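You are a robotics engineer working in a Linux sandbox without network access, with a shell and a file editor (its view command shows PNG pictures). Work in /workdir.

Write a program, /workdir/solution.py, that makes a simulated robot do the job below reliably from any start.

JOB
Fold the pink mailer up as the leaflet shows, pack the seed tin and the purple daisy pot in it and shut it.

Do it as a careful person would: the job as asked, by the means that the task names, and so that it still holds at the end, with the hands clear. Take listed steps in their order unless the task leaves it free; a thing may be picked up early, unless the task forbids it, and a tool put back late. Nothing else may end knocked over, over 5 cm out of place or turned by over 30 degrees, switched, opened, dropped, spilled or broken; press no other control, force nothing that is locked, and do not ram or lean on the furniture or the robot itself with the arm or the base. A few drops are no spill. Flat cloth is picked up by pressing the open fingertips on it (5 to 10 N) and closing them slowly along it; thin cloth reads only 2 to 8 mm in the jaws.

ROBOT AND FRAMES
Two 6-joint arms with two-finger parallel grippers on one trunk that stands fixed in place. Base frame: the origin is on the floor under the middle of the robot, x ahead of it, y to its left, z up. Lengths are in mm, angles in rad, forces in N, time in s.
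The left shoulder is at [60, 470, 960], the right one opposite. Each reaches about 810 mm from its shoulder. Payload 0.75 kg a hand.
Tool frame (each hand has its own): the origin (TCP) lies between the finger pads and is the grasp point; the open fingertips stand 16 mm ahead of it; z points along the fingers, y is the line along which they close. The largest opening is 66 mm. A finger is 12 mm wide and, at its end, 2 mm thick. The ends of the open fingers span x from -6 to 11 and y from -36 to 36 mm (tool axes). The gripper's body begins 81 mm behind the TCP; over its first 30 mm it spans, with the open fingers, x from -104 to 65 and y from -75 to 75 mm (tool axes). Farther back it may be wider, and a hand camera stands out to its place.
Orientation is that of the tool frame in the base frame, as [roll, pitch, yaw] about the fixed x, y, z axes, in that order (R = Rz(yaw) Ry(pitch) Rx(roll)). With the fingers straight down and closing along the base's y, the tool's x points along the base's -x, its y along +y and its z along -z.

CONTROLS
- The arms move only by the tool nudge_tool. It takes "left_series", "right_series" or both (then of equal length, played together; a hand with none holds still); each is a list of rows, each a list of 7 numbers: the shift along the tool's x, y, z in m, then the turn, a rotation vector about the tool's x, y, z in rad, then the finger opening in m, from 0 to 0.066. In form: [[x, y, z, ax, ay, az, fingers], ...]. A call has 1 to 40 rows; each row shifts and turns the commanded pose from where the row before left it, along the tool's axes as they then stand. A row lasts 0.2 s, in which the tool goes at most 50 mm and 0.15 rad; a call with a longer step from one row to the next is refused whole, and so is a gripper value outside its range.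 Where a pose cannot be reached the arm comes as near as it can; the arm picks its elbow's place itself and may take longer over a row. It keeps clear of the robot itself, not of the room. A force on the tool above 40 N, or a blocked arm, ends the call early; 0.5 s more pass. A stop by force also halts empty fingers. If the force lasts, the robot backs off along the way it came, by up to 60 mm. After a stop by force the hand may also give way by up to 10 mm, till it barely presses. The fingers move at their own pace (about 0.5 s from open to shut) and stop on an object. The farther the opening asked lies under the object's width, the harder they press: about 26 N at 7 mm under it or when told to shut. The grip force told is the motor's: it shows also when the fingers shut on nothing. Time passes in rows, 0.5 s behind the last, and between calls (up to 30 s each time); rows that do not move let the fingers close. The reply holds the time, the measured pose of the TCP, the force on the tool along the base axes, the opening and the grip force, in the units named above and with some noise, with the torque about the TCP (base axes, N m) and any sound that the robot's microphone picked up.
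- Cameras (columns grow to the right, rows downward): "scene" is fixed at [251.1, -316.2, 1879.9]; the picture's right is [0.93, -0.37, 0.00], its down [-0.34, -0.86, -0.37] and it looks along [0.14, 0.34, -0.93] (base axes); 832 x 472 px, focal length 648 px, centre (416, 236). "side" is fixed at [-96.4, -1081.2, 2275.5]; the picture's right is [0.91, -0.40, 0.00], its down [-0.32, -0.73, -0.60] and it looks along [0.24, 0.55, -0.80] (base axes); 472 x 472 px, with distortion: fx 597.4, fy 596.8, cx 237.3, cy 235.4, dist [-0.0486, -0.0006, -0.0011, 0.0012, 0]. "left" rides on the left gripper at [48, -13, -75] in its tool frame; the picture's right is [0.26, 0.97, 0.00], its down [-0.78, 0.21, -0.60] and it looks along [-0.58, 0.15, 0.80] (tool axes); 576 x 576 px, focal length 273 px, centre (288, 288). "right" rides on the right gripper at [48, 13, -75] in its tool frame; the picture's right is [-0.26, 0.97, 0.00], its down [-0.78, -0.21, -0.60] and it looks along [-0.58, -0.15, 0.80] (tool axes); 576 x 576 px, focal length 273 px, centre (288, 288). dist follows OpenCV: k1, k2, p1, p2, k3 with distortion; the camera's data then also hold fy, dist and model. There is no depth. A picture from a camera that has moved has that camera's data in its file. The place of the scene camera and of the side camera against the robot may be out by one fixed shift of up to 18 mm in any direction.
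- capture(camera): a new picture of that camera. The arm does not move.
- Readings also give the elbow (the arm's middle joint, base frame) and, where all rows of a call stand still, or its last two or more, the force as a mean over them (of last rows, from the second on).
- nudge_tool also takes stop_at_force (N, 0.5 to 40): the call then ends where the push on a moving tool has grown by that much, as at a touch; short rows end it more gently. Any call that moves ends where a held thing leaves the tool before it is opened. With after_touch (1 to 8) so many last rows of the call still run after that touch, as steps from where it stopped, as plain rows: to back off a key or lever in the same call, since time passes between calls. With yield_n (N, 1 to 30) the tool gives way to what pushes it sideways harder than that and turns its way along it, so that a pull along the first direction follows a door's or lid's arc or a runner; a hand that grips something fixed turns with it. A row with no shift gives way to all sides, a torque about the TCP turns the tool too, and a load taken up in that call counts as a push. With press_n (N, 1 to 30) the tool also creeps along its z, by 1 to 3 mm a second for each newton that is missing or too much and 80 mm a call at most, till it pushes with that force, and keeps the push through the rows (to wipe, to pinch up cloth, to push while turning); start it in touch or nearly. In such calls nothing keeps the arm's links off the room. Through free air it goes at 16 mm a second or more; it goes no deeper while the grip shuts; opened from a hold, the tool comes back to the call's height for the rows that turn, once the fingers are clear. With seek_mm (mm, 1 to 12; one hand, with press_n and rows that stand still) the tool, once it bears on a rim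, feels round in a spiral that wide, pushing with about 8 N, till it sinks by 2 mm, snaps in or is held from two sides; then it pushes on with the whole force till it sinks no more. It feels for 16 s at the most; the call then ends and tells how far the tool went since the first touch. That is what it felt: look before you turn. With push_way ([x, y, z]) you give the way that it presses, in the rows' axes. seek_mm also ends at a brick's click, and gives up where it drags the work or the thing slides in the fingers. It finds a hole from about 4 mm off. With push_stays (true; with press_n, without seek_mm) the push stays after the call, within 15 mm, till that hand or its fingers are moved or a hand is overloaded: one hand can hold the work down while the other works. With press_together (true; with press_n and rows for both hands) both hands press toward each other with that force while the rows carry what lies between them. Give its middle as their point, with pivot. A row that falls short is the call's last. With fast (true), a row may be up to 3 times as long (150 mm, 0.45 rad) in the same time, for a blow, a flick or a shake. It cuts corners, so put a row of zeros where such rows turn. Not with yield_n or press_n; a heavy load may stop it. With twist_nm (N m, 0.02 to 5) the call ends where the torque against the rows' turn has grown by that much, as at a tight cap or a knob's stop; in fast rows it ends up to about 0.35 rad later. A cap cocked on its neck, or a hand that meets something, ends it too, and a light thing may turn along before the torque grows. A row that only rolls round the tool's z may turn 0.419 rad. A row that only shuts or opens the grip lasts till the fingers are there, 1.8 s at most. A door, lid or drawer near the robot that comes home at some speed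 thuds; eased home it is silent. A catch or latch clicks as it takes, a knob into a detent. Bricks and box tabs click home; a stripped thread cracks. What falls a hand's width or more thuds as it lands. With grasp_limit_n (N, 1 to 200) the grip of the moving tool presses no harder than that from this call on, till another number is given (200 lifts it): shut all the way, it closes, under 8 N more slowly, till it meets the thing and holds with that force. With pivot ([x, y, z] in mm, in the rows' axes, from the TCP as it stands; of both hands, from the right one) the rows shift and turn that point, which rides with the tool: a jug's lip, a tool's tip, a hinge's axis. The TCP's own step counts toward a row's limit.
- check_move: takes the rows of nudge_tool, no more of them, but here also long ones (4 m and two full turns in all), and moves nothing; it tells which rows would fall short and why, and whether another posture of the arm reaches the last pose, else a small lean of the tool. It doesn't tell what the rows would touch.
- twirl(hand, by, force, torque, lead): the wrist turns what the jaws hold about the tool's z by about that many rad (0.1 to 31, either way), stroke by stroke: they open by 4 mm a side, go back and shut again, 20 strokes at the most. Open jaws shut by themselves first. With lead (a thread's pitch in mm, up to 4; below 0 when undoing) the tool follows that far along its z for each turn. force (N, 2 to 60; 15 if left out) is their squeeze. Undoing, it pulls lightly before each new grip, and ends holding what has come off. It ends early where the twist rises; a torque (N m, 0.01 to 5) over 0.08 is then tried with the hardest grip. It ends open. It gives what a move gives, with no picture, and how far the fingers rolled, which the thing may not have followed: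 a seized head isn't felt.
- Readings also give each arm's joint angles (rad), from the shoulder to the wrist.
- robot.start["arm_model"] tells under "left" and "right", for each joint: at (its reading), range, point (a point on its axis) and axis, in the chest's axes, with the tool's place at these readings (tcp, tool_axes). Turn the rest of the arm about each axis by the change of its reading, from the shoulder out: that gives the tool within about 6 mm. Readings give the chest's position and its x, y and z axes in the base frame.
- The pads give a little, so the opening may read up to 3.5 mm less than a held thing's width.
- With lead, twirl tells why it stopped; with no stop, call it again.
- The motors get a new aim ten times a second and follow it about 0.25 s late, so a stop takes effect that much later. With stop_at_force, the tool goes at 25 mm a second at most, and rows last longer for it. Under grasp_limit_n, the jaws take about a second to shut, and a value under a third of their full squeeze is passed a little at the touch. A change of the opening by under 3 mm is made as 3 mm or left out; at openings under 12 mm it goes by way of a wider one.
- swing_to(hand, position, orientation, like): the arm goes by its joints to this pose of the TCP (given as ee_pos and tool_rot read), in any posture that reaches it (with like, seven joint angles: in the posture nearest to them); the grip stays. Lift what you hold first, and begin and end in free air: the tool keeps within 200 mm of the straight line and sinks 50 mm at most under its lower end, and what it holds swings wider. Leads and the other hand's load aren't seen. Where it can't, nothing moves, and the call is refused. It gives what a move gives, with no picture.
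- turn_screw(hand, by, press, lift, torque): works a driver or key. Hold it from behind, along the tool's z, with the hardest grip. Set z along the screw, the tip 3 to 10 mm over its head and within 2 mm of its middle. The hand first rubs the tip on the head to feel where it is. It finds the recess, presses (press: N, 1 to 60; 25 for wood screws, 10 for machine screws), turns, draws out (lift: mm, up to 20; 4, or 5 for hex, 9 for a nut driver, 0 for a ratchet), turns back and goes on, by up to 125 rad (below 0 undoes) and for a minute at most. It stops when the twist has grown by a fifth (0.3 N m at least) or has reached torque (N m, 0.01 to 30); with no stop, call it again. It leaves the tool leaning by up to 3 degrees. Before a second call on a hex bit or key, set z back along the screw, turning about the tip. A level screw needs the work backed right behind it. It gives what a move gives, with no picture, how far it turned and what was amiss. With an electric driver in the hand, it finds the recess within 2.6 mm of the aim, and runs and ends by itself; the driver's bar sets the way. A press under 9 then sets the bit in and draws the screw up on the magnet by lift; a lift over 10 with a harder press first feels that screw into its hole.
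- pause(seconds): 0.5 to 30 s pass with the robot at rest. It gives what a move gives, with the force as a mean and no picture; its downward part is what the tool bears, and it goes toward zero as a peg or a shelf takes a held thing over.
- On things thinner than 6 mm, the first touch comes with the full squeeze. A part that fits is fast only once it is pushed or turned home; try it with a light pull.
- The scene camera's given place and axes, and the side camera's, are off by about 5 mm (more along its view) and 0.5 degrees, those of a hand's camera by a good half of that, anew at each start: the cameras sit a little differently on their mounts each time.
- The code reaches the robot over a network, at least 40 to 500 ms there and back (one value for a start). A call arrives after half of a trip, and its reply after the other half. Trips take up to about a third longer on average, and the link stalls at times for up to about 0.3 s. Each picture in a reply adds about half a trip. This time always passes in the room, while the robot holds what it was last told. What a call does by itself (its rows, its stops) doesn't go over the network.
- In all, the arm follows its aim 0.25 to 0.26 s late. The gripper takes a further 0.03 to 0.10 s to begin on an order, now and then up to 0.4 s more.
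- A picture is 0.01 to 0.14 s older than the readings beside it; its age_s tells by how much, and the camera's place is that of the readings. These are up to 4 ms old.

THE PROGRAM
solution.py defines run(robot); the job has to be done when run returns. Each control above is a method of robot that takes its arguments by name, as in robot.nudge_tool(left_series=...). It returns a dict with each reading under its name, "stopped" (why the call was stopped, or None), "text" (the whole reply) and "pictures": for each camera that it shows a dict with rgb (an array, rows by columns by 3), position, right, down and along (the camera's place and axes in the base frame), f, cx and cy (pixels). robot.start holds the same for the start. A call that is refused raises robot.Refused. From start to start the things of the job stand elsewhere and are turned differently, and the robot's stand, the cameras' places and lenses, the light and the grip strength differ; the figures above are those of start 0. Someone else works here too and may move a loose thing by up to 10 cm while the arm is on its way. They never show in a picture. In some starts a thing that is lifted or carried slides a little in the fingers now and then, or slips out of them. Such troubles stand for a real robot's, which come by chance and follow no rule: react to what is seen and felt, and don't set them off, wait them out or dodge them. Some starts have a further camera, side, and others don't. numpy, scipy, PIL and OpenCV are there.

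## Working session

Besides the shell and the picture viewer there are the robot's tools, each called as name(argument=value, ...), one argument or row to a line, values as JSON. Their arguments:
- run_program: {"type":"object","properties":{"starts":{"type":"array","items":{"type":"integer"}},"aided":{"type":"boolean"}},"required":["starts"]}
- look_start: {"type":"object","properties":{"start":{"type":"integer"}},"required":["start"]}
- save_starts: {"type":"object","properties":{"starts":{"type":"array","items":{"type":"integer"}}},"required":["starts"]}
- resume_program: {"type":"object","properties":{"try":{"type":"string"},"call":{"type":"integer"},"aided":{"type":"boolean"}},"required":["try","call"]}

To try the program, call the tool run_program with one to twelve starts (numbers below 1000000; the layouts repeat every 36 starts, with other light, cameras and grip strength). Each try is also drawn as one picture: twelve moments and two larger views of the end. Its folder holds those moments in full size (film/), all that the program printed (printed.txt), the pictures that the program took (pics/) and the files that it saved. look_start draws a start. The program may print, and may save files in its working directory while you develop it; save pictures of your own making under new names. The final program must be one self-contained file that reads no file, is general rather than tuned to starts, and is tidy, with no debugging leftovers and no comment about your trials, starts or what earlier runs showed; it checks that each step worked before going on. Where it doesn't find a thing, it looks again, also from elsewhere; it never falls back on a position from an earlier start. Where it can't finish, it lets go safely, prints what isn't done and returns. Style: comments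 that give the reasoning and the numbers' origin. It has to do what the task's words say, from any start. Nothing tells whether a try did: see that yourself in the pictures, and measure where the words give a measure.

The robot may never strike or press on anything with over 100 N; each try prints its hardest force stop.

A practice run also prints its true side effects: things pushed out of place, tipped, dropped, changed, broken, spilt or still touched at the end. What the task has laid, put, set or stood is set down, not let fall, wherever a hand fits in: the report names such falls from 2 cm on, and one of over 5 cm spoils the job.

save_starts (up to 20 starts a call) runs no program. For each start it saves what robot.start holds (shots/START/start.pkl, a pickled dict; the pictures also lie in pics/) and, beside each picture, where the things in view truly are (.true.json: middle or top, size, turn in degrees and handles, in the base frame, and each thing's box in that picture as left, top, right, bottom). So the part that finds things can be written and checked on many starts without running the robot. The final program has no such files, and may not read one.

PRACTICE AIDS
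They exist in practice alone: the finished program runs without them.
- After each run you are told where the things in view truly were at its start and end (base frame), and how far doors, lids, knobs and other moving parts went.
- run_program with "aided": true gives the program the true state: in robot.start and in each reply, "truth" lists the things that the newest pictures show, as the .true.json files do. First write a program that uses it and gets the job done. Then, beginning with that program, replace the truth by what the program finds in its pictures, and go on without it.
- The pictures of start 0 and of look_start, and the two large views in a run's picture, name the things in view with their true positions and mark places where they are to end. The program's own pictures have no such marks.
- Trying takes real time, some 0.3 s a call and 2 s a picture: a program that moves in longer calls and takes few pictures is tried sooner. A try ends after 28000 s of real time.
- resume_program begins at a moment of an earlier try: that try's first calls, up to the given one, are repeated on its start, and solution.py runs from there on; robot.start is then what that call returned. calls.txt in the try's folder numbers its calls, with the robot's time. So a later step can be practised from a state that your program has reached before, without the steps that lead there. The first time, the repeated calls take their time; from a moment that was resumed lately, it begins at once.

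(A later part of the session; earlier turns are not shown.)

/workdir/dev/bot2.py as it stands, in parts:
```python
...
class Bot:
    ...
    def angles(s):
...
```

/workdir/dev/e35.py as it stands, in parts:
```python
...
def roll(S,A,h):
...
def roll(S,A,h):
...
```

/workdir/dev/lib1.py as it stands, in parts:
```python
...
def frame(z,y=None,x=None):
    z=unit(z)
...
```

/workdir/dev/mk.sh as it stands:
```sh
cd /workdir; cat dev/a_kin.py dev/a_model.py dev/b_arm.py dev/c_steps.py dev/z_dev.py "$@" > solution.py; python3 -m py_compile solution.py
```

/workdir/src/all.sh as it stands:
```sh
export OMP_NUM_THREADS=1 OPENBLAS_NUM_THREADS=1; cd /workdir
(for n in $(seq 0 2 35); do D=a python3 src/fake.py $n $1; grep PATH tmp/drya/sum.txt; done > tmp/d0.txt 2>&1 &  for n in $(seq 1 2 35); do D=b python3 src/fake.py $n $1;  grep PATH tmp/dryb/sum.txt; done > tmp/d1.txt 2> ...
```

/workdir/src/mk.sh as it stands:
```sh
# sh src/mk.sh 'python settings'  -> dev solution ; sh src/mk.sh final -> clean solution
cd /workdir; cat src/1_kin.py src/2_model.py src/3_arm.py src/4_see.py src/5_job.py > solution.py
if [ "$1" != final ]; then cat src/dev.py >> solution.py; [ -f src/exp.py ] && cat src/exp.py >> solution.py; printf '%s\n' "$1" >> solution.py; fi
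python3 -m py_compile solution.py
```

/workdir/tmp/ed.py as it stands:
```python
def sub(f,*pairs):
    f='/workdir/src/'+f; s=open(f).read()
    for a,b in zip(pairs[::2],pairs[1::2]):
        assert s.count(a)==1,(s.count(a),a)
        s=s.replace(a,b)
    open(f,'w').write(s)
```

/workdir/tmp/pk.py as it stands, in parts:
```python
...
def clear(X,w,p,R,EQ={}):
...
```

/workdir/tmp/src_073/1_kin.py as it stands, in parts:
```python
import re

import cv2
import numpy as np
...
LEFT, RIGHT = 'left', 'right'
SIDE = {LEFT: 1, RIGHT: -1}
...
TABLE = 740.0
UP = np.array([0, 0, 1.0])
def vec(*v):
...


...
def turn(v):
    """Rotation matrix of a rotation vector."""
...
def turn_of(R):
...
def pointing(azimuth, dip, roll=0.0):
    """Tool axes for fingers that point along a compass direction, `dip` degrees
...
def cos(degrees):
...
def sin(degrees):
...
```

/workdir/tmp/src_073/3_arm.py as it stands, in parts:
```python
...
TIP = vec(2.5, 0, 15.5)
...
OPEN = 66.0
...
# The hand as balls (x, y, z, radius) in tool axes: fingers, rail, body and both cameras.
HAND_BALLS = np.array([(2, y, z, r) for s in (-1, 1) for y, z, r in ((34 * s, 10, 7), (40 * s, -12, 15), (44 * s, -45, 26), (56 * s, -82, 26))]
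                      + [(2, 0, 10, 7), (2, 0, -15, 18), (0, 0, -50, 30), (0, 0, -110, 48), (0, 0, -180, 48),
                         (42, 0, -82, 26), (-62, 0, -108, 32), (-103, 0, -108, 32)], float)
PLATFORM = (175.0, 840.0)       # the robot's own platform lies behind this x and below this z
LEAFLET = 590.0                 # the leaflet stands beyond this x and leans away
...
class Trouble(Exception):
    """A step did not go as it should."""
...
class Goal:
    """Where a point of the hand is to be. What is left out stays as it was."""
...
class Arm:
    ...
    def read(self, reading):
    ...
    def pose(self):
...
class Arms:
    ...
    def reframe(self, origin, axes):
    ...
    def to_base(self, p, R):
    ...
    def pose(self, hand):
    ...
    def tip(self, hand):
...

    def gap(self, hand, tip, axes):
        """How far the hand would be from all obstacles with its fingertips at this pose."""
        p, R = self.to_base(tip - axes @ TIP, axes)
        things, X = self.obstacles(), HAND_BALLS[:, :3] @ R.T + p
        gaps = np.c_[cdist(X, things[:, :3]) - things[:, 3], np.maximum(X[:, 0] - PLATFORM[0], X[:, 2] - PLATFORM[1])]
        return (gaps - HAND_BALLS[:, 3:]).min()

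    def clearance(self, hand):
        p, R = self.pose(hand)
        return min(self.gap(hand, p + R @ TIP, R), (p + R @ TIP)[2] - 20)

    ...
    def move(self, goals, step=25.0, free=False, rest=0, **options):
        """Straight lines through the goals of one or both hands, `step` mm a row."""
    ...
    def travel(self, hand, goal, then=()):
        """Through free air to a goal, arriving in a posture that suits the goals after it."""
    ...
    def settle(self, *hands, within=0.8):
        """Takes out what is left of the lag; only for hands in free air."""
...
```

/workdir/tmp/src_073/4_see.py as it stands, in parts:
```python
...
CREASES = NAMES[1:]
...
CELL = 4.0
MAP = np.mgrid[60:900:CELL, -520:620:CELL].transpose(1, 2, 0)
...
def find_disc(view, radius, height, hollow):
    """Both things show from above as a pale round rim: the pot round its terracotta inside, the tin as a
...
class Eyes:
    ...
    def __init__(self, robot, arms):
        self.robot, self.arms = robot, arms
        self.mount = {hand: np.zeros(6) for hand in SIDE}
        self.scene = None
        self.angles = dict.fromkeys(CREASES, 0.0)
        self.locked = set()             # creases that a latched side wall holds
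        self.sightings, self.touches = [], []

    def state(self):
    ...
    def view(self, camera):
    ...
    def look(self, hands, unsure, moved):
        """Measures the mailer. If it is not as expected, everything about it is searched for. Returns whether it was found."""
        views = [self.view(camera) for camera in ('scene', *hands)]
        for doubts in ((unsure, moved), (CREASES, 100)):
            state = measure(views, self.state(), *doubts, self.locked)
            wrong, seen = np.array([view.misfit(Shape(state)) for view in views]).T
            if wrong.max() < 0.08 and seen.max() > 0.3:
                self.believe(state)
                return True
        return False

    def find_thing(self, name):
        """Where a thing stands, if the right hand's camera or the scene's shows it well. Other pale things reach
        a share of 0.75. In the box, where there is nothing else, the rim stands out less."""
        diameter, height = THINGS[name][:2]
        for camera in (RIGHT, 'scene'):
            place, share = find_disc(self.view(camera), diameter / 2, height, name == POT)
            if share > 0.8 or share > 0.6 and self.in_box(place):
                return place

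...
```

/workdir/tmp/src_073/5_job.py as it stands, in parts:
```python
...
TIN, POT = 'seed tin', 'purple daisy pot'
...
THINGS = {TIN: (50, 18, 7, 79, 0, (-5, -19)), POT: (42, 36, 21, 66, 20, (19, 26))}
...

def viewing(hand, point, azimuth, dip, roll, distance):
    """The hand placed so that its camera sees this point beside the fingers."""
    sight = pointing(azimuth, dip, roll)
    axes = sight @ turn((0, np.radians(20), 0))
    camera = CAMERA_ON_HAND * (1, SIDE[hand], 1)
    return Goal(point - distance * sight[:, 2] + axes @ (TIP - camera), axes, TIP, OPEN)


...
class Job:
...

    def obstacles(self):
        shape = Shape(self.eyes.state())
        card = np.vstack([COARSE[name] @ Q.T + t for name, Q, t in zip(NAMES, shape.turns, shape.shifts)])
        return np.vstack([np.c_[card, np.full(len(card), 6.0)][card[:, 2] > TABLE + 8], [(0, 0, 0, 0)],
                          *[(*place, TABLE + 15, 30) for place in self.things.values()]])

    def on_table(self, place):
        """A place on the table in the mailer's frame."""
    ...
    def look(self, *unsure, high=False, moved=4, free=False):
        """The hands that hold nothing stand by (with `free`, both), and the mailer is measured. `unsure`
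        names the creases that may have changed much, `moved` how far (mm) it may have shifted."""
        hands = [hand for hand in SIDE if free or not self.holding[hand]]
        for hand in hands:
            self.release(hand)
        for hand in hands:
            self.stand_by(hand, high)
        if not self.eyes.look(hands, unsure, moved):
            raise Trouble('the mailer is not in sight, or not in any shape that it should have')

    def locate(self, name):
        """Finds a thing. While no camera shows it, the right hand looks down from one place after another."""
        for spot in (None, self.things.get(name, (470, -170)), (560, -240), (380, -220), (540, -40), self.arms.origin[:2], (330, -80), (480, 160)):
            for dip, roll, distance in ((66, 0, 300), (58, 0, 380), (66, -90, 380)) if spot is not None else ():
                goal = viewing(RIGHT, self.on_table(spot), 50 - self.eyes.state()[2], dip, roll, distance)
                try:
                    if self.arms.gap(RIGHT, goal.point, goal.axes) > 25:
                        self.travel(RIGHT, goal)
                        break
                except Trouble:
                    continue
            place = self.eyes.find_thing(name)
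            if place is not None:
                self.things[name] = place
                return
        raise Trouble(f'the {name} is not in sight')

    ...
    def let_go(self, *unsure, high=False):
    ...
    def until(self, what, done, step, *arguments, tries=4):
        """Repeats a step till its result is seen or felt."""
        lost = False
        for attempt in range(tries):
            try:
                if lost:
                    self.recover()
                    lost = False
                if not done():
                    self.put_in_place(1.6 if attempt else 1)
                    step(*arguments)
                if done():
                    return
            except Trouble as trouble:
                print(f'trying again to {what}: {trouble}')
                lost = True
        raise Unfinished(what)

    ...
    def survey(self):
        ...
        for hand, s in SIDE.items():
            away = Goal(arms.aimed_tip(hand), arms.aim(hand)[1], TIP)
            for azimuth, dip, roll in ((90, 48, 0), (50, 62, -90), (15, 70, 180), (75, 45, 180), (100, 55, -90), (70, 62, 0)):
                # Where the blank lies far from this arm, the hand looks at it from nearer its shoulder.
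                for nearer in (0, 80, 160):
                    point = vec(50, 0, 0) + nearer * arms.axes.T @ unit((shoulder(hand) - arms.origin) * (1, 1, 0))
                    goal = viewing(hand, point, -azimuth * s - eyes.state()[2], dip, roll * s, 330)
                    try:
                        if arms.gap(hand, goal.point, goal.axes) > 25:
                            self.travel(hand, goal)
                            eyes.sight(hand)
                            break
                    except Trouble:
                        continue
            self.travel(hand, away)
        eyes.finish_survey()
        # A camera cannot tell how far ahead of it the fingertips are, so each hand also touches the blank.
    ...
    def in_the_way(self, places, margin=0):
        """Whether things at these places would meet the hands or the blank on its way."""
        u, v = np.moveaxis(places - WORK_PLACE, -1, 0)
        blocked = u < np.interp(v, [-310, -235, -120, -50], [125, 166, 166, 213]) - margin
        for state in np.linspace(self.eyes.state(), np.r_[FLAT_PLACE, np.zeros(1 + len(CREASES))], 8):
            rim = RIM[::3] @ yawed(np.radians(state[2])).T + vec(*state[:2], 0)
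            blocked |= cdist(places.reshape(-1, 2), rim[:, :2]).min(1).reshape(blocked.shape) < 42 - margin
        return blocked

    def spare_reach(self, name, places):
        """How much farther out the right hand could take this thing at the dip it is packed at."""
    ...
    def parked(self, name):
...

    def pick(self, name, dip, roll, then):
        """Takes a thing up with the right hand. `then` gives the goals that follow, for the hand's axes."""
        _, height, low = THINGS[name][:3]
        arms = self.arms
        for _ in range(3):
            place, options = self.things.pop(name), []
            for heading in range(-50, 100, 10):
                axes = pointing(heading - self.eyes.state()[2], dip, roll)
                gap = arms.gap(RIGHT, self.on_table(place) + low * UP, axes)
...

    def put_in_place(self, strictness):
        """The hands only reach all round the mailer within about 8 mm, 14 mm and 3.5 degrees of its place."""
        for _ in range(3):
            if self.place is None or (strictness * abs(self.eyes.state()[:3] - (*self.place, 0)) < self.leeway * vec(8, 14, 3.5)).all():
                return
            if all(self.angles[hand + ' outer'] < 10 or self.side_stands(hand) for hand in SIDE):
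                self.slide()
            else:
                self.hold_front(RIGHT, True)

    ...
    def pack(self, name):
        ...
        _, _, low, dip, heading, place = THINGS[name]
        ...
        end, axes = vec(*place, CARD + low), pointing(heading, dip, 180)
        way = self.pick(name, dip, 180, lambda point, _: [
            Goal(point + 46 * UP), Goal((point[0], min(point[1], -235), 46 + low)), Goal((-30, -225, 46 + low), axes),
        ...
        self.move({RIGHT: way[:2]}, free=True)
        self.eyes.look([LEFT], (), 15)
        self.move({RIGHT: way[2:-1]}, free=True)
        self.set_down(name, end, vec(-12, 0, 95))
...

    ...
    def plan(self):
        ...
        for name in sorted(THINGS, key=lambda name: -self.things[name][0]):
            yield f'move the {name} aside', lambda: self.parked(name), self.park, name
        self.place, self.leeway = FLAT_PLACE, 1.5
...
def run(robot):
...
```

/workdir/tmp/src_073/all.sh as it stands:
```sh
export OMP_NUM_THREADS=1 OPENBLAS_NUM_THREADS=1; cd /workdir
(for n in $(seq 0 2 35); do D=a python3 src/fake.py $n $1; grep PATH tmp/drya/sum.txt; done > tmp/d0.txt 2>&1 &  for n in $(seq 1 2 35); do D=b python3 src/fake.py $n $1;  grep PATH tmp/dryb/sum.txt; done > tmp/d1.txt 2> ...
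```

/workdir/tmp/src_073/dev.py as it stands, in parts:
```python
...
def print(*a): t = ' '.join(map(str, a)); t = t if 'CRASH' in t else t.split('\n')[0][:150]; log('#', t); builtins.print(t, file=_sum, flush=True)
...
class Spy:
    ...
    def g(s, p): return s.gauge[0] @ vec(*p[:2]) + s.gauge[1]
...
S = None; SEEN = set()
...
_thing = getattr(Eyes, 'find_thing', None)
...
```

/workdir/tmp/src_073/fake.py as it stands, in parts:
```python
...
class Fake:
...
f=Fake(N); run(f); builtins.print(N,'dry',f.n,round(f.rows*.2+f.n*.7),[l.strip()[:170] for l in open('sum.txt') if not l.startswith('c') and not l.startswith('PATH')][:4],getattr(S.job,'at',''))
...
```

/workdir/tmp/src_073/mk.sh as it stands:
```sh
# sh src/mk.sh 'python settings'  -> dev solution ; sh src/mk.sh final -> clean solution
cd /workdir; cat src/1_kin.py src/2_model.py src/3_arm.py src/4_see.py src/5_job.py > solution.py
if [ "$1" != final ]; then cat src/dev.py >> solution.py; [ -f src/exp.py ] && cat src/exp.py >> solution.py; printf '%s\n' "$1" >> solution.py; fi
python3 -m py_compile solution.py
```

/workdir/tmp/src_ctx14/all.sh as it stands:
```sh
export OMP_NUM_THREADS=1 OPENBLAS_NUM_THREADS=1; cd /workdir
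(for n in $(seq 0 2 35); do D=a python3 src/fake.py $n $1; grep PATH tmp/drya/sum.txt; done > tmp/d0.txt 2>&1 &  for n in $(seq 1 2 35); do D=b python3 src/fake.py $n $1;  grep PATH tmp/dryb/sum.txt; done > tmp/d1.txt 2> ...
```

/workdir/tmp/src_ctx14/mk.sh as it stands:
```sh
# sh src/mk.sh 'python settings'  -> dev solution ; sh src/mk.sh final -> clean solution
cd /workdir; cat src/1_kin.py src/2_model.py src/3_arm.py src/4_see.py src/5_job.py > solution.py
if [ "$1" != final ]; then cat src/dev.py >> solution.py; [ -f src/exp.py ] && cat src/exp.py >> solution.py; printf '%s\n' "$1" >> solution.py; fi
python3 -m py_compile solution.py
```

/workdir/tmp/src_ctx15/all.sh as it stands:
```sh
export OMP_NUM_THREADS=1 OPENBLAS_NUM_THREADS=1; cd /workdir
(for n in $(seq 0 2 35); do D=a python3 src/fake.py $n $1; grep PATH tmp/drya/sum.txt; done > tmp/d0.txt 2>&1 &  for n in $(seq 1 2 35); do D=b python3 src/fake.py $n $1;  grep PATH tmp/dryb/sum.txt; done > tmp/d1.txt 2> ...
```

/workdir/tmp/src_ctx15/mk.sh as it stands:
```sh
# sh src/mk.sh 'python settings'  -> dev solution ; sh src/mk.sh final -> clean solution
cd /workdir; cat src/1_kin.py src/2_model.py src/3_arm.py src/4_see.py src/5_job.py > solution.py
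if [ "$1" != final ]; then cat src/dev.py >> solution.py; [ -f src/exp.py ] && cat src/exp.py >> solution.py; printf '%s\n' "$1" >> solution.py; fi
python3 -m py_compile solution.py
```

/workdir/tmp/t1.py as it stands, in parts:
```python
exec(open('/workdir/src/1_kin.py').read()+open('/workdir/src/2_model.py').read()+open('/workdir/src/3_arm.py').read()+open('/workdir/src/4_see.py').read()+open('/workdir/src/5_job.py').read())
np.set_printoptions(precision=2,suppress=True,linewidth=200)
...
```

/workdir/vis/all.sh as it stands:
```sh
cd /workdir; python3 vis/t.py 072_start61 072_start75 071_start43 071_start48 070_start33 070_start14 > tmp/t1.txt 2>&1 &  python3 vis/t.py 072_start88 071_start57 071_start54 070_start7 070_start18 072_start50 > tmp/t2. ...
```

```bash
cd /workdir; sed -n 1,30p src/1_kin.py; grep -n "^def pointing" -A16 src/1_kin.py; python3 - <<'E'
exec(open('/workdir/tmp/ed.py').read())
sub('4_see.py',
"        views = [self.view(camera) for camera in ('scene', *hands)]\n        for doubts","        views = self.views = [self.view(camera) for camera in ('scene', *hands)]\n        for doubts",
"        self.sightings, self.touches = [], []\n","        self.views, self.sightings, self.touches = [], [], []\n",
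'''    def find_thing(self, name):
        """Where a thing stands, if the right hand's camera or the scene's shows it well. Other pale things reach
        a share of 0.75. In the box, where there is nothing else, the rim stands out less."""''',
'''    def find_thing(self, name, views=None):
        """Where a thing stands, if these views, or new ones by the right hand and the scene camera, show it well.
        Other pale things reach a share of 0.75. In the box, where there is nothing else, the rim stands out less."""''',
'''        for camera in (RIGHT, 'scene'):
            place, share = find_disc(self.view(camera), diameter''','''        for view in views or map(self.view, (RIGHT, 'scene')):
            place, share = find_disc(view, diameter''')
s=open('/workdir/src/5_job.py').read()
a=s.index('    def pick(self'); b=s.index('    def put_in_place')
s=s[:a]+'''    def hover(self, name, holds, way_for):
        """Brings the right hand over a thing, at the first of these dips and rolls that has a heading clear
        of everything. Returns the way on from there, which `way_for` gives for the grasp and the hold."""
        _, height, low = THINGS[name][:3]
        place, options = self.things.pop(name), []
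        point, things = self.on_table(place) + low * UP, self.obstacles()
        self.things[name] = place
        for rank, hold in enumerate(holds):
            for heading in range(-50, 150, 10):
                axes = pointing(heading - self.eyes.state()[2], *hold)
                way = [Goal(point + (height + 35) * UP, axes, TIP, OPEN), Goal(point, axes), *way_for(point, hold)]
                gap = self.arms.gap_along(RIGHT, way[:4], things)
                options += [(12 * rank + abs(heading - 10) / 10 - min(gap, 15), way)] * int(gap > -2)
        for _, way in sorted(options, key=lambda option: option[0]):
            try:
                self.travel(RIGHT, way[0], way[1:])
                return way
            except Trouble:
                continue
        raise NoGrasp(f'the hand cannot get at the {name}')

    def pick(self, name, holds, way_for):
        """Takes a thing up, after a last look at it from close by. Returns the way on."""
        _, height, low = THINGS[name][:3]
        for _ in range(4):
            way = self.hover(name, holds, way_for)
            self.settle(RIGHT)
            self.locate(name)
            point = self.on_table(self.things[name]) + low * UP
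            if np.linalg.norm(point - way[1].point) < 10 and np.linalg.norm(self.arms.tip(RIGHT) - way[0].point) < 10:
                self.move({RIGHT: Goal(point + (height - low + 8) * UP)}, free=True)
                self.settle(RIGHT)
                self.move({RIGHT: Goal(point)}, step=8)
                self.move({RIGHT: Goal(width=20)}, rest=5, grasp_limit_n=12)
                self.check_held(name)
                return way[2:]
        raise Trouble(f'the {name} does not stay where it was seen')

    def check_held(self, name):
        if not -7 < self.arms.arm[RIGHT].opening - THINGS[name][0] < 3:
            raise Trouble(f'the {name} is not in the jaws')

    def set_down(self, name, point, way_off):
        """Lowers the held thing till it stands, and lets go."""
        self.check_held(name)
        self.settle(RIGHT)
        self.move({RIGHT: Goal(point + 7 * UP)}, step=12)
        self.move({RIGHT: Goal(point - 4 * UP)}, step=3)
        self.check_held(name)
        self.move({RIGHT: Goal(width=self.arms.arm[RIGHT].opening + 8)}, rest=3, grasp_limit_n=200)
        self.move({RIGHT: Goal(point + way_off)}, step=12)

    def park(self, name):
        """Moves a thing to a free spot beyond the right side wall."""
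        self.let_go()
        self.locate(name)
        place, others = self.things[name], [place for other, place in self.things.items() if other != name]
        # The pot is taken at a flatter dip, so it can stand farther out than the tin.
        wish = (555, -260) if name == TIN else (645, -280)
        room = self.eyes.room(self.things.values())
        beside = np.roll(room, -15, axis=1)         # the hand is wide, and the leaflet stands to the left
        cost = (np.linalg.norm(MAP - wish, axis=2) + 5 * np.maximum(0, 45 - room) + 4 * np.maximum(0, 35 - beside)
                + sum(np.maximum(0, 90 - np.linalg.norm(MAP - other, axis=2)) ** 2 / 3 for other in others)
                + 1000 * self.in_the_way(MAP) + 3000 * ((self.spare_reach(name, MAP) < 15) | (room < 28)))
        spot = MAP[np.unravel_index(cost.argmin(), cost.shape)]
        end = self.on_table(spot) + THINGS[name][2] * UP

        def way_for(point, hold):
            over = any(np.linalg.norm(point - self.on_table(other)) + np.linalg.norm(spot - other) < np.linalg.norm(end - point) + 110 for other in others)
            lift = (48 if over else 18) * UP
            return [Goal(point + lift), Goal(end + lift, pointing(8 - self.eyes.state()[2], *hold)), Goal(end)]

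        # The camera housing is turned away from the platform or from the leaflet, whichever is nearer.
        # At the flat dips it stands over the fingers, and the hand gets in beside the raised lid.
        dip = THINGS[name][3] - 14 * (self.spare_reach(name, place) < 0)
        way = self.pick(name, [(dip, 0 if place[0] < 380 else 180), (56, 0), (46, 0)], way_for)
        self.move({RIGHT: way[:-1]}, free=True)
        self.set_down(name, end, 65 * UP)
        self.things[name] = spot
        self.locate(name)

    def clear_the_way(self):
        """Someone may have put a thing into the way. One that the lid hangs over has to wait."""
        for name in self.things if self.place is not None else ():
            if not self.parked(name):
                with suppress(NoGrasp):
                    self.park(name)

'''+s[b:]
open('/workdir/src/5_job.py','w').write(s)
sub('5_job.py',
'''def viewing(''','''class NoGrasp(Trouble):
    """No grasp of a thing keeps the hand clear of the rest."""


def viewing(''',
'''            raise Trouble('the mailer is not in sight, or not in any shape that it should have')
''','''            raise Trouble('the mailer is not in sight, or not in any shape that it should have')
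        for name, place in self.things.items():
            seen = self.eyes.find_thing(name, self.eyes.views)
            if seen is not None and 12 < np.linalg.norm(seen - place) < 120:
                self.things[name] = seen
''',
'''                    self.put_in_place(1.6''','''                    self.clear_the_way()
                    self.put_in_place(1.6''',
"np.zeros(1 + len(CREASES))], 8):","np.zeros(1 + len(CREASES))], 8 * (self.angles['back'] < 15)):",
'''        way = self.pick(name, dip, 180, lambda point, _: [''','''        way = self.pick(name, [(dip, 180)], lambda point, _: [''',
'''        self.eyes.look([LEFT], (), 15)
''','''        if not self.eyes.look([LEFT], (), 15):
            self.move({RIGHT: way[0]}, free=True)
            self.set_down(name, way[0].point - 46 * UP, 65 * UP)
            raise Trouble('the box is not where it was')
''')
sub('3_arm.py',
'''    def gap(self, hand, tip, axes):
        """How far the hand would be from all obstacles with its fingertips at this pose."""
        p, R = self.to_base(tip - axes @ TIP, axes)
        things, X = self.obstacles(), HAND_BALLS[:, :3] @ R.T + p
''','''    def gap(self, tip, axes, things=None):
        """How far a hand would be from all obstacles with its fingertips at this pose."""
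        p, R = self.to_base(tip - axes @ TIP, axes)
        things, X = self.obstacles() if things is None else things, HAND_BALLS[:, :3] @ R.T + p
''',
'''    def clearance(self, hand):''','''    def gap_along(self, goals, things):
        """The least gap on the straight way through these goals."""
        gaps, axes = [], goals[0].axes
        for a, b in zip(goals, goals[1:]):
            before, axes = axes, axes if b.axes is None else b.axes
            for t in np.linspace(0, 1, int(np.linalg.norm(vec(*b.point) - a.point) / 30) + 2):
                gaps.append(self.gap((1 - t) * vec(*a.point) + t * vec(*b.point), before @ turn(t * turn_of(before.T @ axes)), things))
        return min(gaps)

    def clearance(self, hand):''',
"min(self.gap(hand, p + R @ TIP, R)","min(self.gap(p + R @ TIP, R)")
sub('5_job.py',"self.arms.gap_along(RIGHT, way","self.arms.gap_along(way","self.arms.gap(RIGHT, goal.point","self.arms.gap(goal.point","arms.gap(hand, goal.point","arms.gap(goal.point")
sub('dev.py',"def find_thing(self, name):\n","def find_thing(self, name, views=None):\n    if views is not None:\n        p = _thing(self, name, views) if not AIDED_THINGS else None\n        if p is not None and np.linalg.norm(p - S.job.things[name]) > 12: print('   MOVED', S.n, name, S.job.things[name], p, *([S.g(S.things[name]['centre'])] if name in S.things else []))\n        return p\n")
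sub('1_kin.py',"import re\n","import re\nfrom contextlib import suppress\n")
E
grep -n 'gap(' src/*.py | cut -c1-120
```

```text
import re

import cv2
import numpy as np
from scipy.optimize import least_squares
from scipy.spatial.distance import cdist
from scipy.spatial.transform import Rotation

LEFT, RIGHT = 'left', 'right'
SIDE = {LEFT: 1, RIGHT: -1}
OTHER = {LEFT: RIGHT, RIGHT: LEFT}
TABLE = 740.0
UP = np.array([0, 0, 1.0])


def vec(*v):
    return np.array(v, float)


def unit(v):
    return np.asarray(v, float) / np.linalg.norm(v)


def turn(v):
    """Rotation matrix of a rotation vector."""
    return cv2.Rodrigues(np.asarray(v, float))[0]


def turn_of(R):
    return Rotation.from_matrix(R).as_rotvec()
37:def pointing(azimuth, dip, roll=0.0):
38-    """Tool axes for fingers that point along a compass direction, `dip` degrees
39-    below level. At roll 0 the jaws close level and the hand camera is underneath."""
40-    return yawed(np.radians(azimuth)) @ turn((0, np.radians(90 + dip), 0)) @ yawed(np.radians(roll))
41-
42-
43-def axes_of(z, y):
44-    """Tool axes for fingers that point along z and close as nearly as can be along y."""
45-    z = unit(z)
46-    y = unit(y - z * (y @ z))
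47-    return np.column_stack([np.cross(y, z), y, z])
48-
49-
50-def cos(degrees):
51-    return np.cos(np.radians(degrees))
52-
53-
src/3_arm.py:182:    def gap(self, tip, axes, things=None):
src/3_arm.py:195:                gaps.append(self.gap((1 - t) * vec(*a.point) + t * vec(*b.point), before @ turn(t * tur
src/3_arm.py:200:        return min(self.gap(p + R @ TIP, R), (p + R @ TIP)[2] - 20)
src/5_job.py:119:                    if self.arms.gap(goal.point, goal.axes) > 25:
src/5_job.py:255:                        if arms.gap(goal.point, goal.axes) > 25:
```

```bash
cd /workdir; cat > tmp/mv.py <<'E'
import sys,os
src=open('/workdir/src/fake.py').read().split("f=Fake(N)")[0]; exec(src)
STOP_AFTER=os.environ['AFTER']; f=Fake(N); run(f); job=S.job; name=TIN if os.environ['NAME']=='tin' else POT
base=copy.deepcopy(({h:a.__dict__ for h,a in job.arms.arm.items()},job.holding,job.things,dict(job.angles),job.arms.origin,job.arms.axes,dict(f.r)))
builtins.print(job.things); msgs=[]
def print(*a): msgs.append(' '.join(map(str,a)))
other=job.things[POT if name==TIN else TIN]
_hover=Job.hover
def hover(s,*a):
    w=_hover(s,*a); z=w[0].axes[:,2]; H.append('%.0f/%.0f'%(np.degrees(np.arctan2(z[1],z[0])),np.degrees(np.arcsin(-z[2])))); return w
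Job.hover=hover
for r in (55,100):
  for a in range(0,360,30):
    b=copy.deepcopy(base)
    for h in SIDE: job.arms.arm[h].__dict__.update(b[0][h])
    job.holding.update(b[1]); job.things=b[2]; job.angles.update(b[3]); job.arms.reframe(b[4],b[5]); f.r=b[6]; msgs.clear(); H=[]
    p=job.things[name]=job.things[name]+r*vec(cos(a),sin(a)); i=tuple(((p-MAP[0,0])/CELL).astype(int))
    if np.linalg.norm(p-other)<48 or job.eyes.room([])[i]<20: continue
    S.what='pack '+name
    try:
        if os.environ.get('PACK'): job.until('pack',lambda:name not in job.things,job.pack,name)
        else: job.clear_the_way()
        res='ok' if name not in job.things or job.parked(name) else 'left'
    except (Unfinished,Trouble) as e: res='FAIL '+str(e)[:50]
    builtins.print(p.round(),res,*H,*[m[:110] for m in msgs[:2]])
E
sh src/mk.sh ''; export OMP_NUM_THREADS=1; (D=a AFTER='latch the right side wall' NAME=tin PACK=1 WHAT=pack python3 tmp/mv.py 32 p > tmp/t1.txt 2>&1 & D=b AFTER='latch the right side wall' NAME=tin PACK=1 WHAT=pack python3 tmp/mv.py 7 p > tmp/t2.txt 2>&1; wait); cat tmp/t1.txt tmp/t2.txt | cut -c1-220
```

```text
{'seed tin': array([ 560., -168.]), 'purple daisy pot': array([ 648., -176.])}
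Traceback (most recent call last):
  File "/workdir/tmp/mv.py", line 21, in <module>
    if os.environ.get('PACK'): job.until('pack',lambda:name not in job.things,job.pack,name)
                               ~~~~~~~~~^^^^^^^^^^^^^^^^^^^^^^^^^^^^^^^^^^^^^^^^^^^^^^^^^^^^
  File "<string>", line 1291, in until
  File "<string>", line 1443, in clear_the_way
RuntimeError: dictionary keys changed during iteration
{'purple daisy pot': array([ 637., -179.]), 'seed tin': array([ 556., -260.])}
[ 611. -260.] ok 10/79
[ 604. -232.] ok 10/79
[ 584. -212.] ok 10/79
[ 556. -205.] ok 10/79
Traceback (most recent call last):
  File "/workdir/tmp/mv.py", line 21, in <module>
    if os.environ.get('PACK'): job.until('pack',lambda:name not in job.things,job.pack,name)
                               ~~~~~~~~~^^^^^^^^^^^^^^^^^^^^^^^^^^^^^^^^^^^^^^^^^^^^^^^^^^^^
  File "<string>", line 1291, in until
  File "<string>", line 1443, in clear_the_way
RuntimeError: dictionary keys changed during iteration
```

```bash
cd /workdir; python3 - <<'E'
exec(open('/workdir/tmp/ed.py').read())
sub('5_job.py',
"    def obstacles(self):\n","    def obstacles(self, but=None):\n        \"\"\"The raised card and the things, as balls in the base frame.\"\"\"\n",
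"for place in self.things.values()]])","for name, place in self.things.items() if name != but]])",
'''        place, options = self.things.pop(name), []
        point, things = self.on_table(place) + low * UP, self.obstacles()
        self.things[name] = place
''','''        point, things, options = self.on_table(self.things[name]) + low * UP, self.obstacles(name), []
''')
E
sh src/mk.sh ''; export OMP_NUM_THREADS=1; (D=a AFTER='latch the right side wall' NAME=tin PACK=1 WHAT=pack python3 tmp/mv.py 32 p > tmp/t1.txt 2>&1 & D=b AFTER='latch the right side wall' NAME=tin PACK=1 WHAT=pack python3 tmp/mv.py 7 p > tmp/t2.txt 2>&1; wait); cat tmp/t1.txt tmp/t2.txt | cut -c1-220
```

```text
{'seed tin': array([ 560., -168.]), 'purple daisy pot': array([ 648., -176.])}
[ 608. -140.] ok 10/65 10/79
[ 588. -120.] ok 20/65 10/79
[ 560. -113.] ok 20/79
[ 532. -120.] ok 20/79 10/79 PATH 366 hover {'r.fing-1-right wing': 0}
[ 512. -140.] ok 90/56 10/79 JUMP right 392 [ 0.5  0.7  1.6  0.4  0.2 -0.5] [ 0.6  0.7  1.6  0.1  0.2 -0.2] JUMP right 392 [ 0.6  0.7  1.6  0.1  0.2 -0.2] [ 0.6  0.7  1.6 -0.1  0.2  0.2]
[ 505. -168.] ok -10/79 10/79
[ 512. -196.] ok 0/79 10/79
[ 647. -118.] FAIL pack trying again to pack: the hand cannot get at the seed tin trying again to pack: the hand cannot get at the seed tin
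[610. -81.] ok 30/65 10/79
[560. -68.] ok 90/56 10/79
[510. -81.] ok 120/56 10/79 PATH 508 pick {'r.d405-tuck': 1} JUMP right 510 [ 0.6  0.7  1.6  0.3  0.3 -0.5] [ 0.6  0.7  1.6  0.1  0.3 -0.2]
[ 473. -118.] FAIL pack 110/46 110/46 110/46 110/46 trying again to pack: the right arm cannot reach [ 160.1 -189.2   37.9] [ 0.6  0.7  1.8  3.6  0.1 -3.6] trying again to pack: the right arm cannot reach [ 160.1 -189.2 
[ 460. -168.] ok 130/56 10/79 JUMP right 561 [ 0.5  0.7  1.7  0.5  0.2 -0.6] [ 0.6  0.7  1.7  0.2  0.2 -0.3] JUMP right 561 [ 0.6  0.7  1.7  0.2  0.2 -0.3] [ 0.6  0.7  1.7 -0.1  0.2  0.2]
{'seed tin': array([ 556., -260.]), 'purple daisy pot': array([ 637., -179.])}
[ 611. -260.] ok 10/79
[ 604. -232.] ok 10/79
[ 584. -212.] ok 10/79
[ 556. -205.] ok 10/79
[ 528. -212.] ok 10/79 10/79
[ 508. -232.] ok 10/79 10/79
[ 501. -260.] ok 10/79 10/79
[ 508. -288.] ok 10/79 10/79
[ 604. -288.] ok 10/79
[ 656. -260.] ok 10/65 10/79
[ 556. -160.] ok 10/79
[ 506. -173.] ok -10/79 10/79
[ 469. -210.] ok 10/79 10/79
[ 456. -260.] ok 10/79 10/79
```

```bash
cd /workdir; python3 - <<'E'
exec(open('/workdir/tmp/ed.py').read())
sub('5_job.py',
"*[(*place, TABLE + 15, 30) for name,","*[(*place, TABLE + THINGS[name][1] / 2, 25) for name,",
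'''at the first of these dips and rolls that has a heading clear
        of everything. Returns the way on from there, which `way_for` gives for the grasp and the hold."""''',
'''clear of everything. Each hold is a dip, a roll, the best
        heading and the least. Returns the way, of which `way_for` gives what follows the grasp."""''',
'''        for rank, hold in enumerate(holds):
            for heading in range(-50, 150, 10):
                axes = pointing(heading - self.eyes.state()[2], *hold)
                way = [Goal(point + (height + 35) * UP, axes, TIP, OPEN), Goal(point, axes), *way_for(point, hold)]
''','''        for rank, (dip, roll, best, least) in enumerate(holds):
            for heading in range(least, 150, 10):
                axes, usual = (pointing(h - self.eyes.state()[2], dip, roll) for h in (heading, best))
                way = [Goal(point + (height + 35) * UP, axes, TIP, OPEN), Goal(point, axes), *way_for(point, usual)]
''',
"[(12 * rank + abs(heading - 10) / 10 - min(gap, 15), way)] * int(gap > -2)","[(5 * rank + abs(heading - best) / 10 - min(gap, 15), way)] * int(gap > 3)",
"def way_for(point, hold):","def way_for(point, axes):",
"Goal(end + lift, pointing(8 - self.eyes.state()[2], *hold))","Goal(end + lift, axes)",
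"        # At the flat dips it stands over the fingers, and the hand gets in beside the raised lid.\n",
"        # At the flat dips it stands over the fingers, and the hand gets in beside the raised lid;\n        # their headings keep the wrist from passing its straight posture.\n",
"[(dip, 0 if place[0] < 380 else 180), (56, 0), (46, 0)]","[(dip, 0 if place[0] < 380 else 180, 10, -50), (56, 0, 70, 60), (46, 0, 70, 60)]",
"[(dip, 180)], lambda","[(dip, 180, 10, -50)], lambda")
sub('3_arm.py',
'''HAND_BALLS = np.array([(2, y, z, r) for s in (-1, 1) for y, z, r in ((34 * s, 10, 7), (40 * s, -12, 15), (44 * s, -45, 26), (56 * s, -82, 26))]
                      + [(2, 0, 10, 7), (2, 0, -15, 18), (0, 0, -50, 30), (0, 0, -110, 48), (0, 0, -180, 48),
                         (42, 0, -82, 26), (-62, 0, -108, 32), (-103, 0, -108, 32)], float)
''','''OPEN_HAND = np.array([(2, y * s, z, r) for s in (-1, 1) for y, z, r in ((34, 10, 7), (40, -12, 15), (44, -45, 26), (56, -82, 26))]
                     + [(0, 0, -110, 48), (0, 0, -180, 48), (42, 0, -82, 26), (-62, 0, -108, 32), (-103, 0, -108, 32)], float)
HAND_BALLS = np.vstack([OPEN_HAND, (2, 0, 10, 7), (2, 0, -15, 18), (0, 0, -50, 30)])     # the fingers may also be shut
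''',
"How far a hand would be","How far an open hand would be",
"else things, HAND_BALLS[:, :3] @ R.T + p","else things, OPEN_HAND[:, :3] @ R.T + p",
"(gaps - HAND_BALLS[:, 3:]).min()","(gaps - OPEN_HAND[:, 3:]).min()")
E
sed -i "s|H.append('%.0f/%.0f'%(np.degrees(np.arctan2(z\[1\],z\[0\])),np.degrees(np.arcsin(-z\[2\]))))|H.append('%.0f/%.0f:%.0f'%(np.degrees(np.arctan2(z[1],z[0])),np.degrees(np.arcsin(-z[2])),s.arms.gap_along(w[:4],s.obstacles(a[0]))))|" tmp/mv.py
sh src/mk.sh ''; export OMP_NUM_THREADS=1; (D=a AFTER='latch the right side wall' NAME=tin PACK=1 WHAT=pack python3 tmp/mv.py 32 p > tmp/t1.txt 2>&1 & D=b AFTER='pack the seed tin' NAME=pot PACK=1 WHAT=pack python3 tmp/mv.py 32 p > tmp/t2.txt 2>&1; wait); cat tmp/t1.txt tmp/t2.txt | cut -c1-220
```

```text
{'seed tin': array([ 560., -168.]), 'purple daisy pot': array([ 648., -176.])}
[ 608. -140.] ok 10/65:6 10/79:38
[ 588. -120.] ok 20/65:18 10/79:38
[ 560. -113.] FAIL pack trying again to pack: the hand cannot get at the seed tin trying again to pack: the hand cannot get at the seed tin
[ 532. -120.] ok 80/56:16 10/79:38
[ 512. -140.] ok 70/56:17 10/79:38
[ 505. -168.] ok 70/56:26 10/79:38
[ 512. -196.] ok 0/79:16 10/79:38
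[ 647. -118.] FAIL pack trying again to pack: the hand cannot get at the seed tin trying again to pack: the hand cannot get at the seed tin
[610. -81.] ok 30/65:16 10/79:38
[560. -68.] ok 90/56:16 10/79:38
[510. -81.] ok 110/46:9 10/79:38
[ 473. -118.] FAIL pack trying again to pack: the hand cannot get at the seed tin trying again to pack: the hand cannot get at the seed tin
[ 460. -168.] ok 60/56:13 10/79:38
{'purple daisy pot': array([ 648., -176.])}
Traceback (most recent call last):
  File "/workdir/tmp/mv.py", line 7, in <module>
    other=job.things[POT if name==TIN else TIN]
          ~~~~~~~~~~^^^^^^^^^^^^^^^^^^^^^^^^^^^
KeyError: 'seed tin'
```

```bash
cd /workdir; python3 - <<'E'
exec(open('/workdir/tmp/ed.py').read())
sub('5_job.py',
"def hover(self, name, holds, way_for):","def hover(self, name, holds, way_for, least_gap):",
"int(gap > 3)","int(gap > least_gap)",
"def pick(self, name, holds, way_for):","def pick(self, name, holds, way_for, least_gap=3):",
"self.hover(name, holds, way_for)","self.hover(name, holds, way_for, least_gap)",
"    def park(self, name):","    def park(self, name, least_gap=3):",
"(46, 0, 70, 60)], way_for)","(46, 0, 70, 50)], way_for, least_gap)",
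'''        way = self.pick(name, [(dip, 180, 10, -50)], lambda point, _: [
            Goal(point + 46 * UP), Goal((point[0], min(point[1], -235), 46 + low)), Goal((-30, -225, 46 + low), axes),
            Goal((-30, -190, 80 + low)), Goal((-30, end[1], 80 + low)), Goal(end + (-8, 0, 76)), Goal(end)])
''','''        try:
            way = self.pick(name, [(dip, 180, 10, -50)], lambda point, _: [
                Goal(point + 46 * UP), Goal((point[0], min(point[1], -235), 46 + low)), Goal((-30, -225, 46 + low), axes),
                Goal((-30, -190, 80 + low)), Goal((-30, end[1], 80 + low)), Goal(end + (-8, 0, 76)), Goal(end)])
        except NoGrasp:
            # The balls that stand for hand and card are up to 9 mm larger than these.
            return self.park(name, -9)
''',
"yield f'move the {name} aside', lambda: self.parked(name), self.park, name","yield f'move the {name} aside', lambda: self.parked(name), self.park, name, -9")
E
sed -i "s|^other=.*|other=job.things.get(POT if name==TIN else TIN,vec(0,0))|" tmp/mv.py
sh src/mk.sh ''; export OMP_NUM_THREADS=1; (D=a AFTER='latch the right side wall' NAME=tin PACK=1 WHAT=pack python3 tmp/mv.py 32 p > tmp/t1.txt 2>&1 & D=b AFTER='pack the seed tin' NAME=pot PACK=1 WHAT=pack python3 tmp/mv.py 32 p > tmp/t2.txt 2>&1; wait); cat tmp/t1.txt tmp/t2.txt | cut -c1-220
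```

```text
{'seed tin': array([ 560., -168.]), 'purple daisy pot': array([ 648., -176.])}
[ 608. -140.] ok 10/65:6 10/79:38
[ 588. -120.] ok 20/65:18 10/79:38
[ 560. -113.] ok 70/56:15 10/79:38
[ 532. -120.] ok 80/56:16 10/79:38
[ 512. -140.] ok 70/56:17 10/79:38
[ 505. -168.] ok 70/56:26 10/79:38
[ 512. -196.] ok 0/79:16 10/79:38
[ 647. -118.] ok 60/56:-6 10/79:38
[610. -81.] ok 30/65:16 10/79:38
[560. -68.] ok 90/56:16 10/79:38
[510. -81.] ok 110/46:9 10/79:38
[ 473. -118.] ok 70/46:-5 10/79:38
[ 460. -168.] ok 60/56:13 10/79:38
{'purple daisy pot': array([ 648., -176.])}
[ 703. -176.] ok 10/52:67 10/66:65
[ 696. -148.] ok 10/52:67 10/66:65
[ 676. -128.] ok 10/52:43 10/66:65
[ 648. -121.] ok 10/52:17 10/66:65
[ 620. -128.] ok 20/66:37
[ 600. -148.] ok 10/66:28
[ 593. -176.] ok 10/66:54
[ 748. -176.] FAIL pack trying again to pack: the hand cannot get at the purple daisy pot trying again to pack: the hand cannot get at the purple daisy pot
[ 735. -126.] FAIL pack trying again to pack: the hand cannot get at the purple daisy pot trying again to pack: the hand cannot get at the purple daisy pot
[698. -89.] FAIL pack trying again to pack: the hand cannot get at the purple daisy pot trying again to pack: the hand cannot get at the purple daisy pot
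[648. -76.] ok 30/52:36 10/66:65
[598. -89.] ok 30/66:19 10/66:65
[ 561. -126.] ok 20/66:13
[ 548. -176.] ok 10/66:16 10/66:65
```

```bash
cd /workdir; python3 - <<'E'
exec(open('/workdir/tmp/ed.py').read())
sub('5_job.py',
'''        way = self.pick(name, [(dip, 0 if place[0] < 380 else 180, 10, -50), (56, 0, 70, 60), (46, 0, 70, 50)], way_for, least_gap)
''','''        holds = [(dip, 0 if place[0] < 380 else 180, 10, -50), (56, 0, 70, 60), (46, 0, 70, 50), *[(38, 0, 70, 10)] * (name == POT)]
        way = self.pick(name, holds, way_for, least_gap)
''')
E
sh src/mk.sh ''; export OMP_NUM_THREADS=1; (D=a AFTER='raise the back wall' NAME=tin WHAT=pack python3 tmp/mv.py 32 p > tmp/t1.txt 2>&1 & D=b AFTER='pack the seed tin' NAME=pot PACK=1 WHAT=pack python3 tmp/mv.py 32 p > tmp/t2.txt 2>&1; wait); cat tmp/t1.txt | cut -c1-220; tail -7 tmp/t2.txt | head -3 | cut -c1-250;  (D=a AFTER='fold the front wall' NAME=tin WHAT=pack python3 tmp/mv.py 32 p > tmp/t1.txt 2>&1 & D=b AFTER='fold the right front ear' NAME=tin WHAT=pack python3 tmp/mv.py 7 p > tmp/t2.txt 2>&1; wait); cat tmp/t1.txt tmp/t2.txt | grep -v 'ok$' | cut -c1-220
```

```text
{'seed tin': array([ 560., -168.]), 'purple daisy pot': array([ 648., -176.])}
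[ 608. -140.] ok 10/65:6
[ 588. -120.] ok 20/65:10
[ 560. -113.] ok
[ 532. -120.] ok 90/56:20
[ 512. -140.] ok 70/56:22
[ 505. -168.] ok 70/56:26
[ 512. -196.] ok 10/79:14
[ 647. -118.] left
[610. -81.] ok 70/56:12
[560. -68.] ok 90/46:8
[510. -81.] left
[ 473. -118.] ok 90/56:15
[ 460. -168.] ok 70/56:26
[ 748. -176.] FAIL pack trying again to pack: the hand cannot get at the purple daisy pot trying again to pack: the hand cannot get at the purple daisy pot
[ 735. -126.] FAIL pack trying again to pack: the hand cannot get at the purple daisy pot trying again to pack: the hand cannot get at the purple daisy pot
[698. -89.] ok 30/38:70 10/66:65 JUMP right 433 [ 0.5  1.1  0.8 -0.1  0.3  0.1] [ 0.5  1.1  0.9  0.4  0.2 -0.5] JUMP right 433 [ 0.5  1.1  0.9  0.4  0.2 -0.5] [ 0.5  1.1  1.   0.9  0.3 -1. ]
{'seed tin': array([ 560., -168.]), 'purple daisy pot': array([ 648., -176.])}
[ 608. -140.] ok 10/65:6
[ 588. -120.] ok 20/65:16
[ 532. -120.] ok 90/56:20
[ 512. -140.] ok 80/56:19
[ 505. -168.] ok 70/56:26
[ 512. -196.] ok -10/79:19
[ 647. -118.] left
[610. -81.] ok 30/65:14
[560. -68.] ok 90/56:12
[510. -81.] left
[ 473. -118.] left
[ 460. -168.] ok 60/56:12
{'seed tin': array([ 556., -260.]), 'purple daisy pot': array([ 637., -179.])}
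[ 528. -212.] ok 10/79:33
[ 508. -232.] ok 10/79:43
[ 501. -260.] ok 10/79:68
[ 508. -288.] ok 10/79:68
[ 656. -260.] ok 70/56:41
[ 506. -173.] ok 70/56:35
[ 469. -210.] ok 10/79:21
[ 456. -260.] ok 10/79:68
```

```bash
cd /workdir; time sh src/all.sh | awk '{print}' | grep -v "\['ALL DONE'\]" | head -20; cat tmp/d0.txt tmp/d1.txt | grep -c 'ALL DONE'
```

```text
18 dry 399 1056 [, 'ALL DONE'] [ 556. -260.] [ 644. -308.] 100
32 dry 402 1061 [, 'ALL DONE'] [ 560. -168.] [ 648. -176.] 88
3 dry 402 1057 [, 'ALL DONE'] [ 560. -164.] [ 644. -164.] 84
25 dry 402 1064 [, 'ALL DONE'] [ 560. -164.] [ 644. -164.] 84
27 dry 393 1040 [, 'ALL DONE'] [ 552. -256.] [ 583. -173.] 89
36
real	1m58.157s
user	3m41.968s
sys	0m10.032s
```

```bash
cd /workdir; sh src/mk.sh 'AIDED_LOOK=False; AIDED_THINGS=False'; cat > rep.sh <<'E'
for d in runs/$1_start*; do echo "== ${d#runs/} $(tail -1 $d/sum.txt | cut -c1-60) $(grep -c . $d/calls.txt)"; grep -v '^c[0-9]' $d/sum.txt | grep -v 'sound\|heard\|ALL DONE\|   cal \|left the tool' | cut -c1-${2:-150} | head -${3:-8}; done
E
du -sh runs; df -h /workdir | tail -1
```

```text
4.6G	runs
/dev/vda        252G  6.3G   75G   8% /
```

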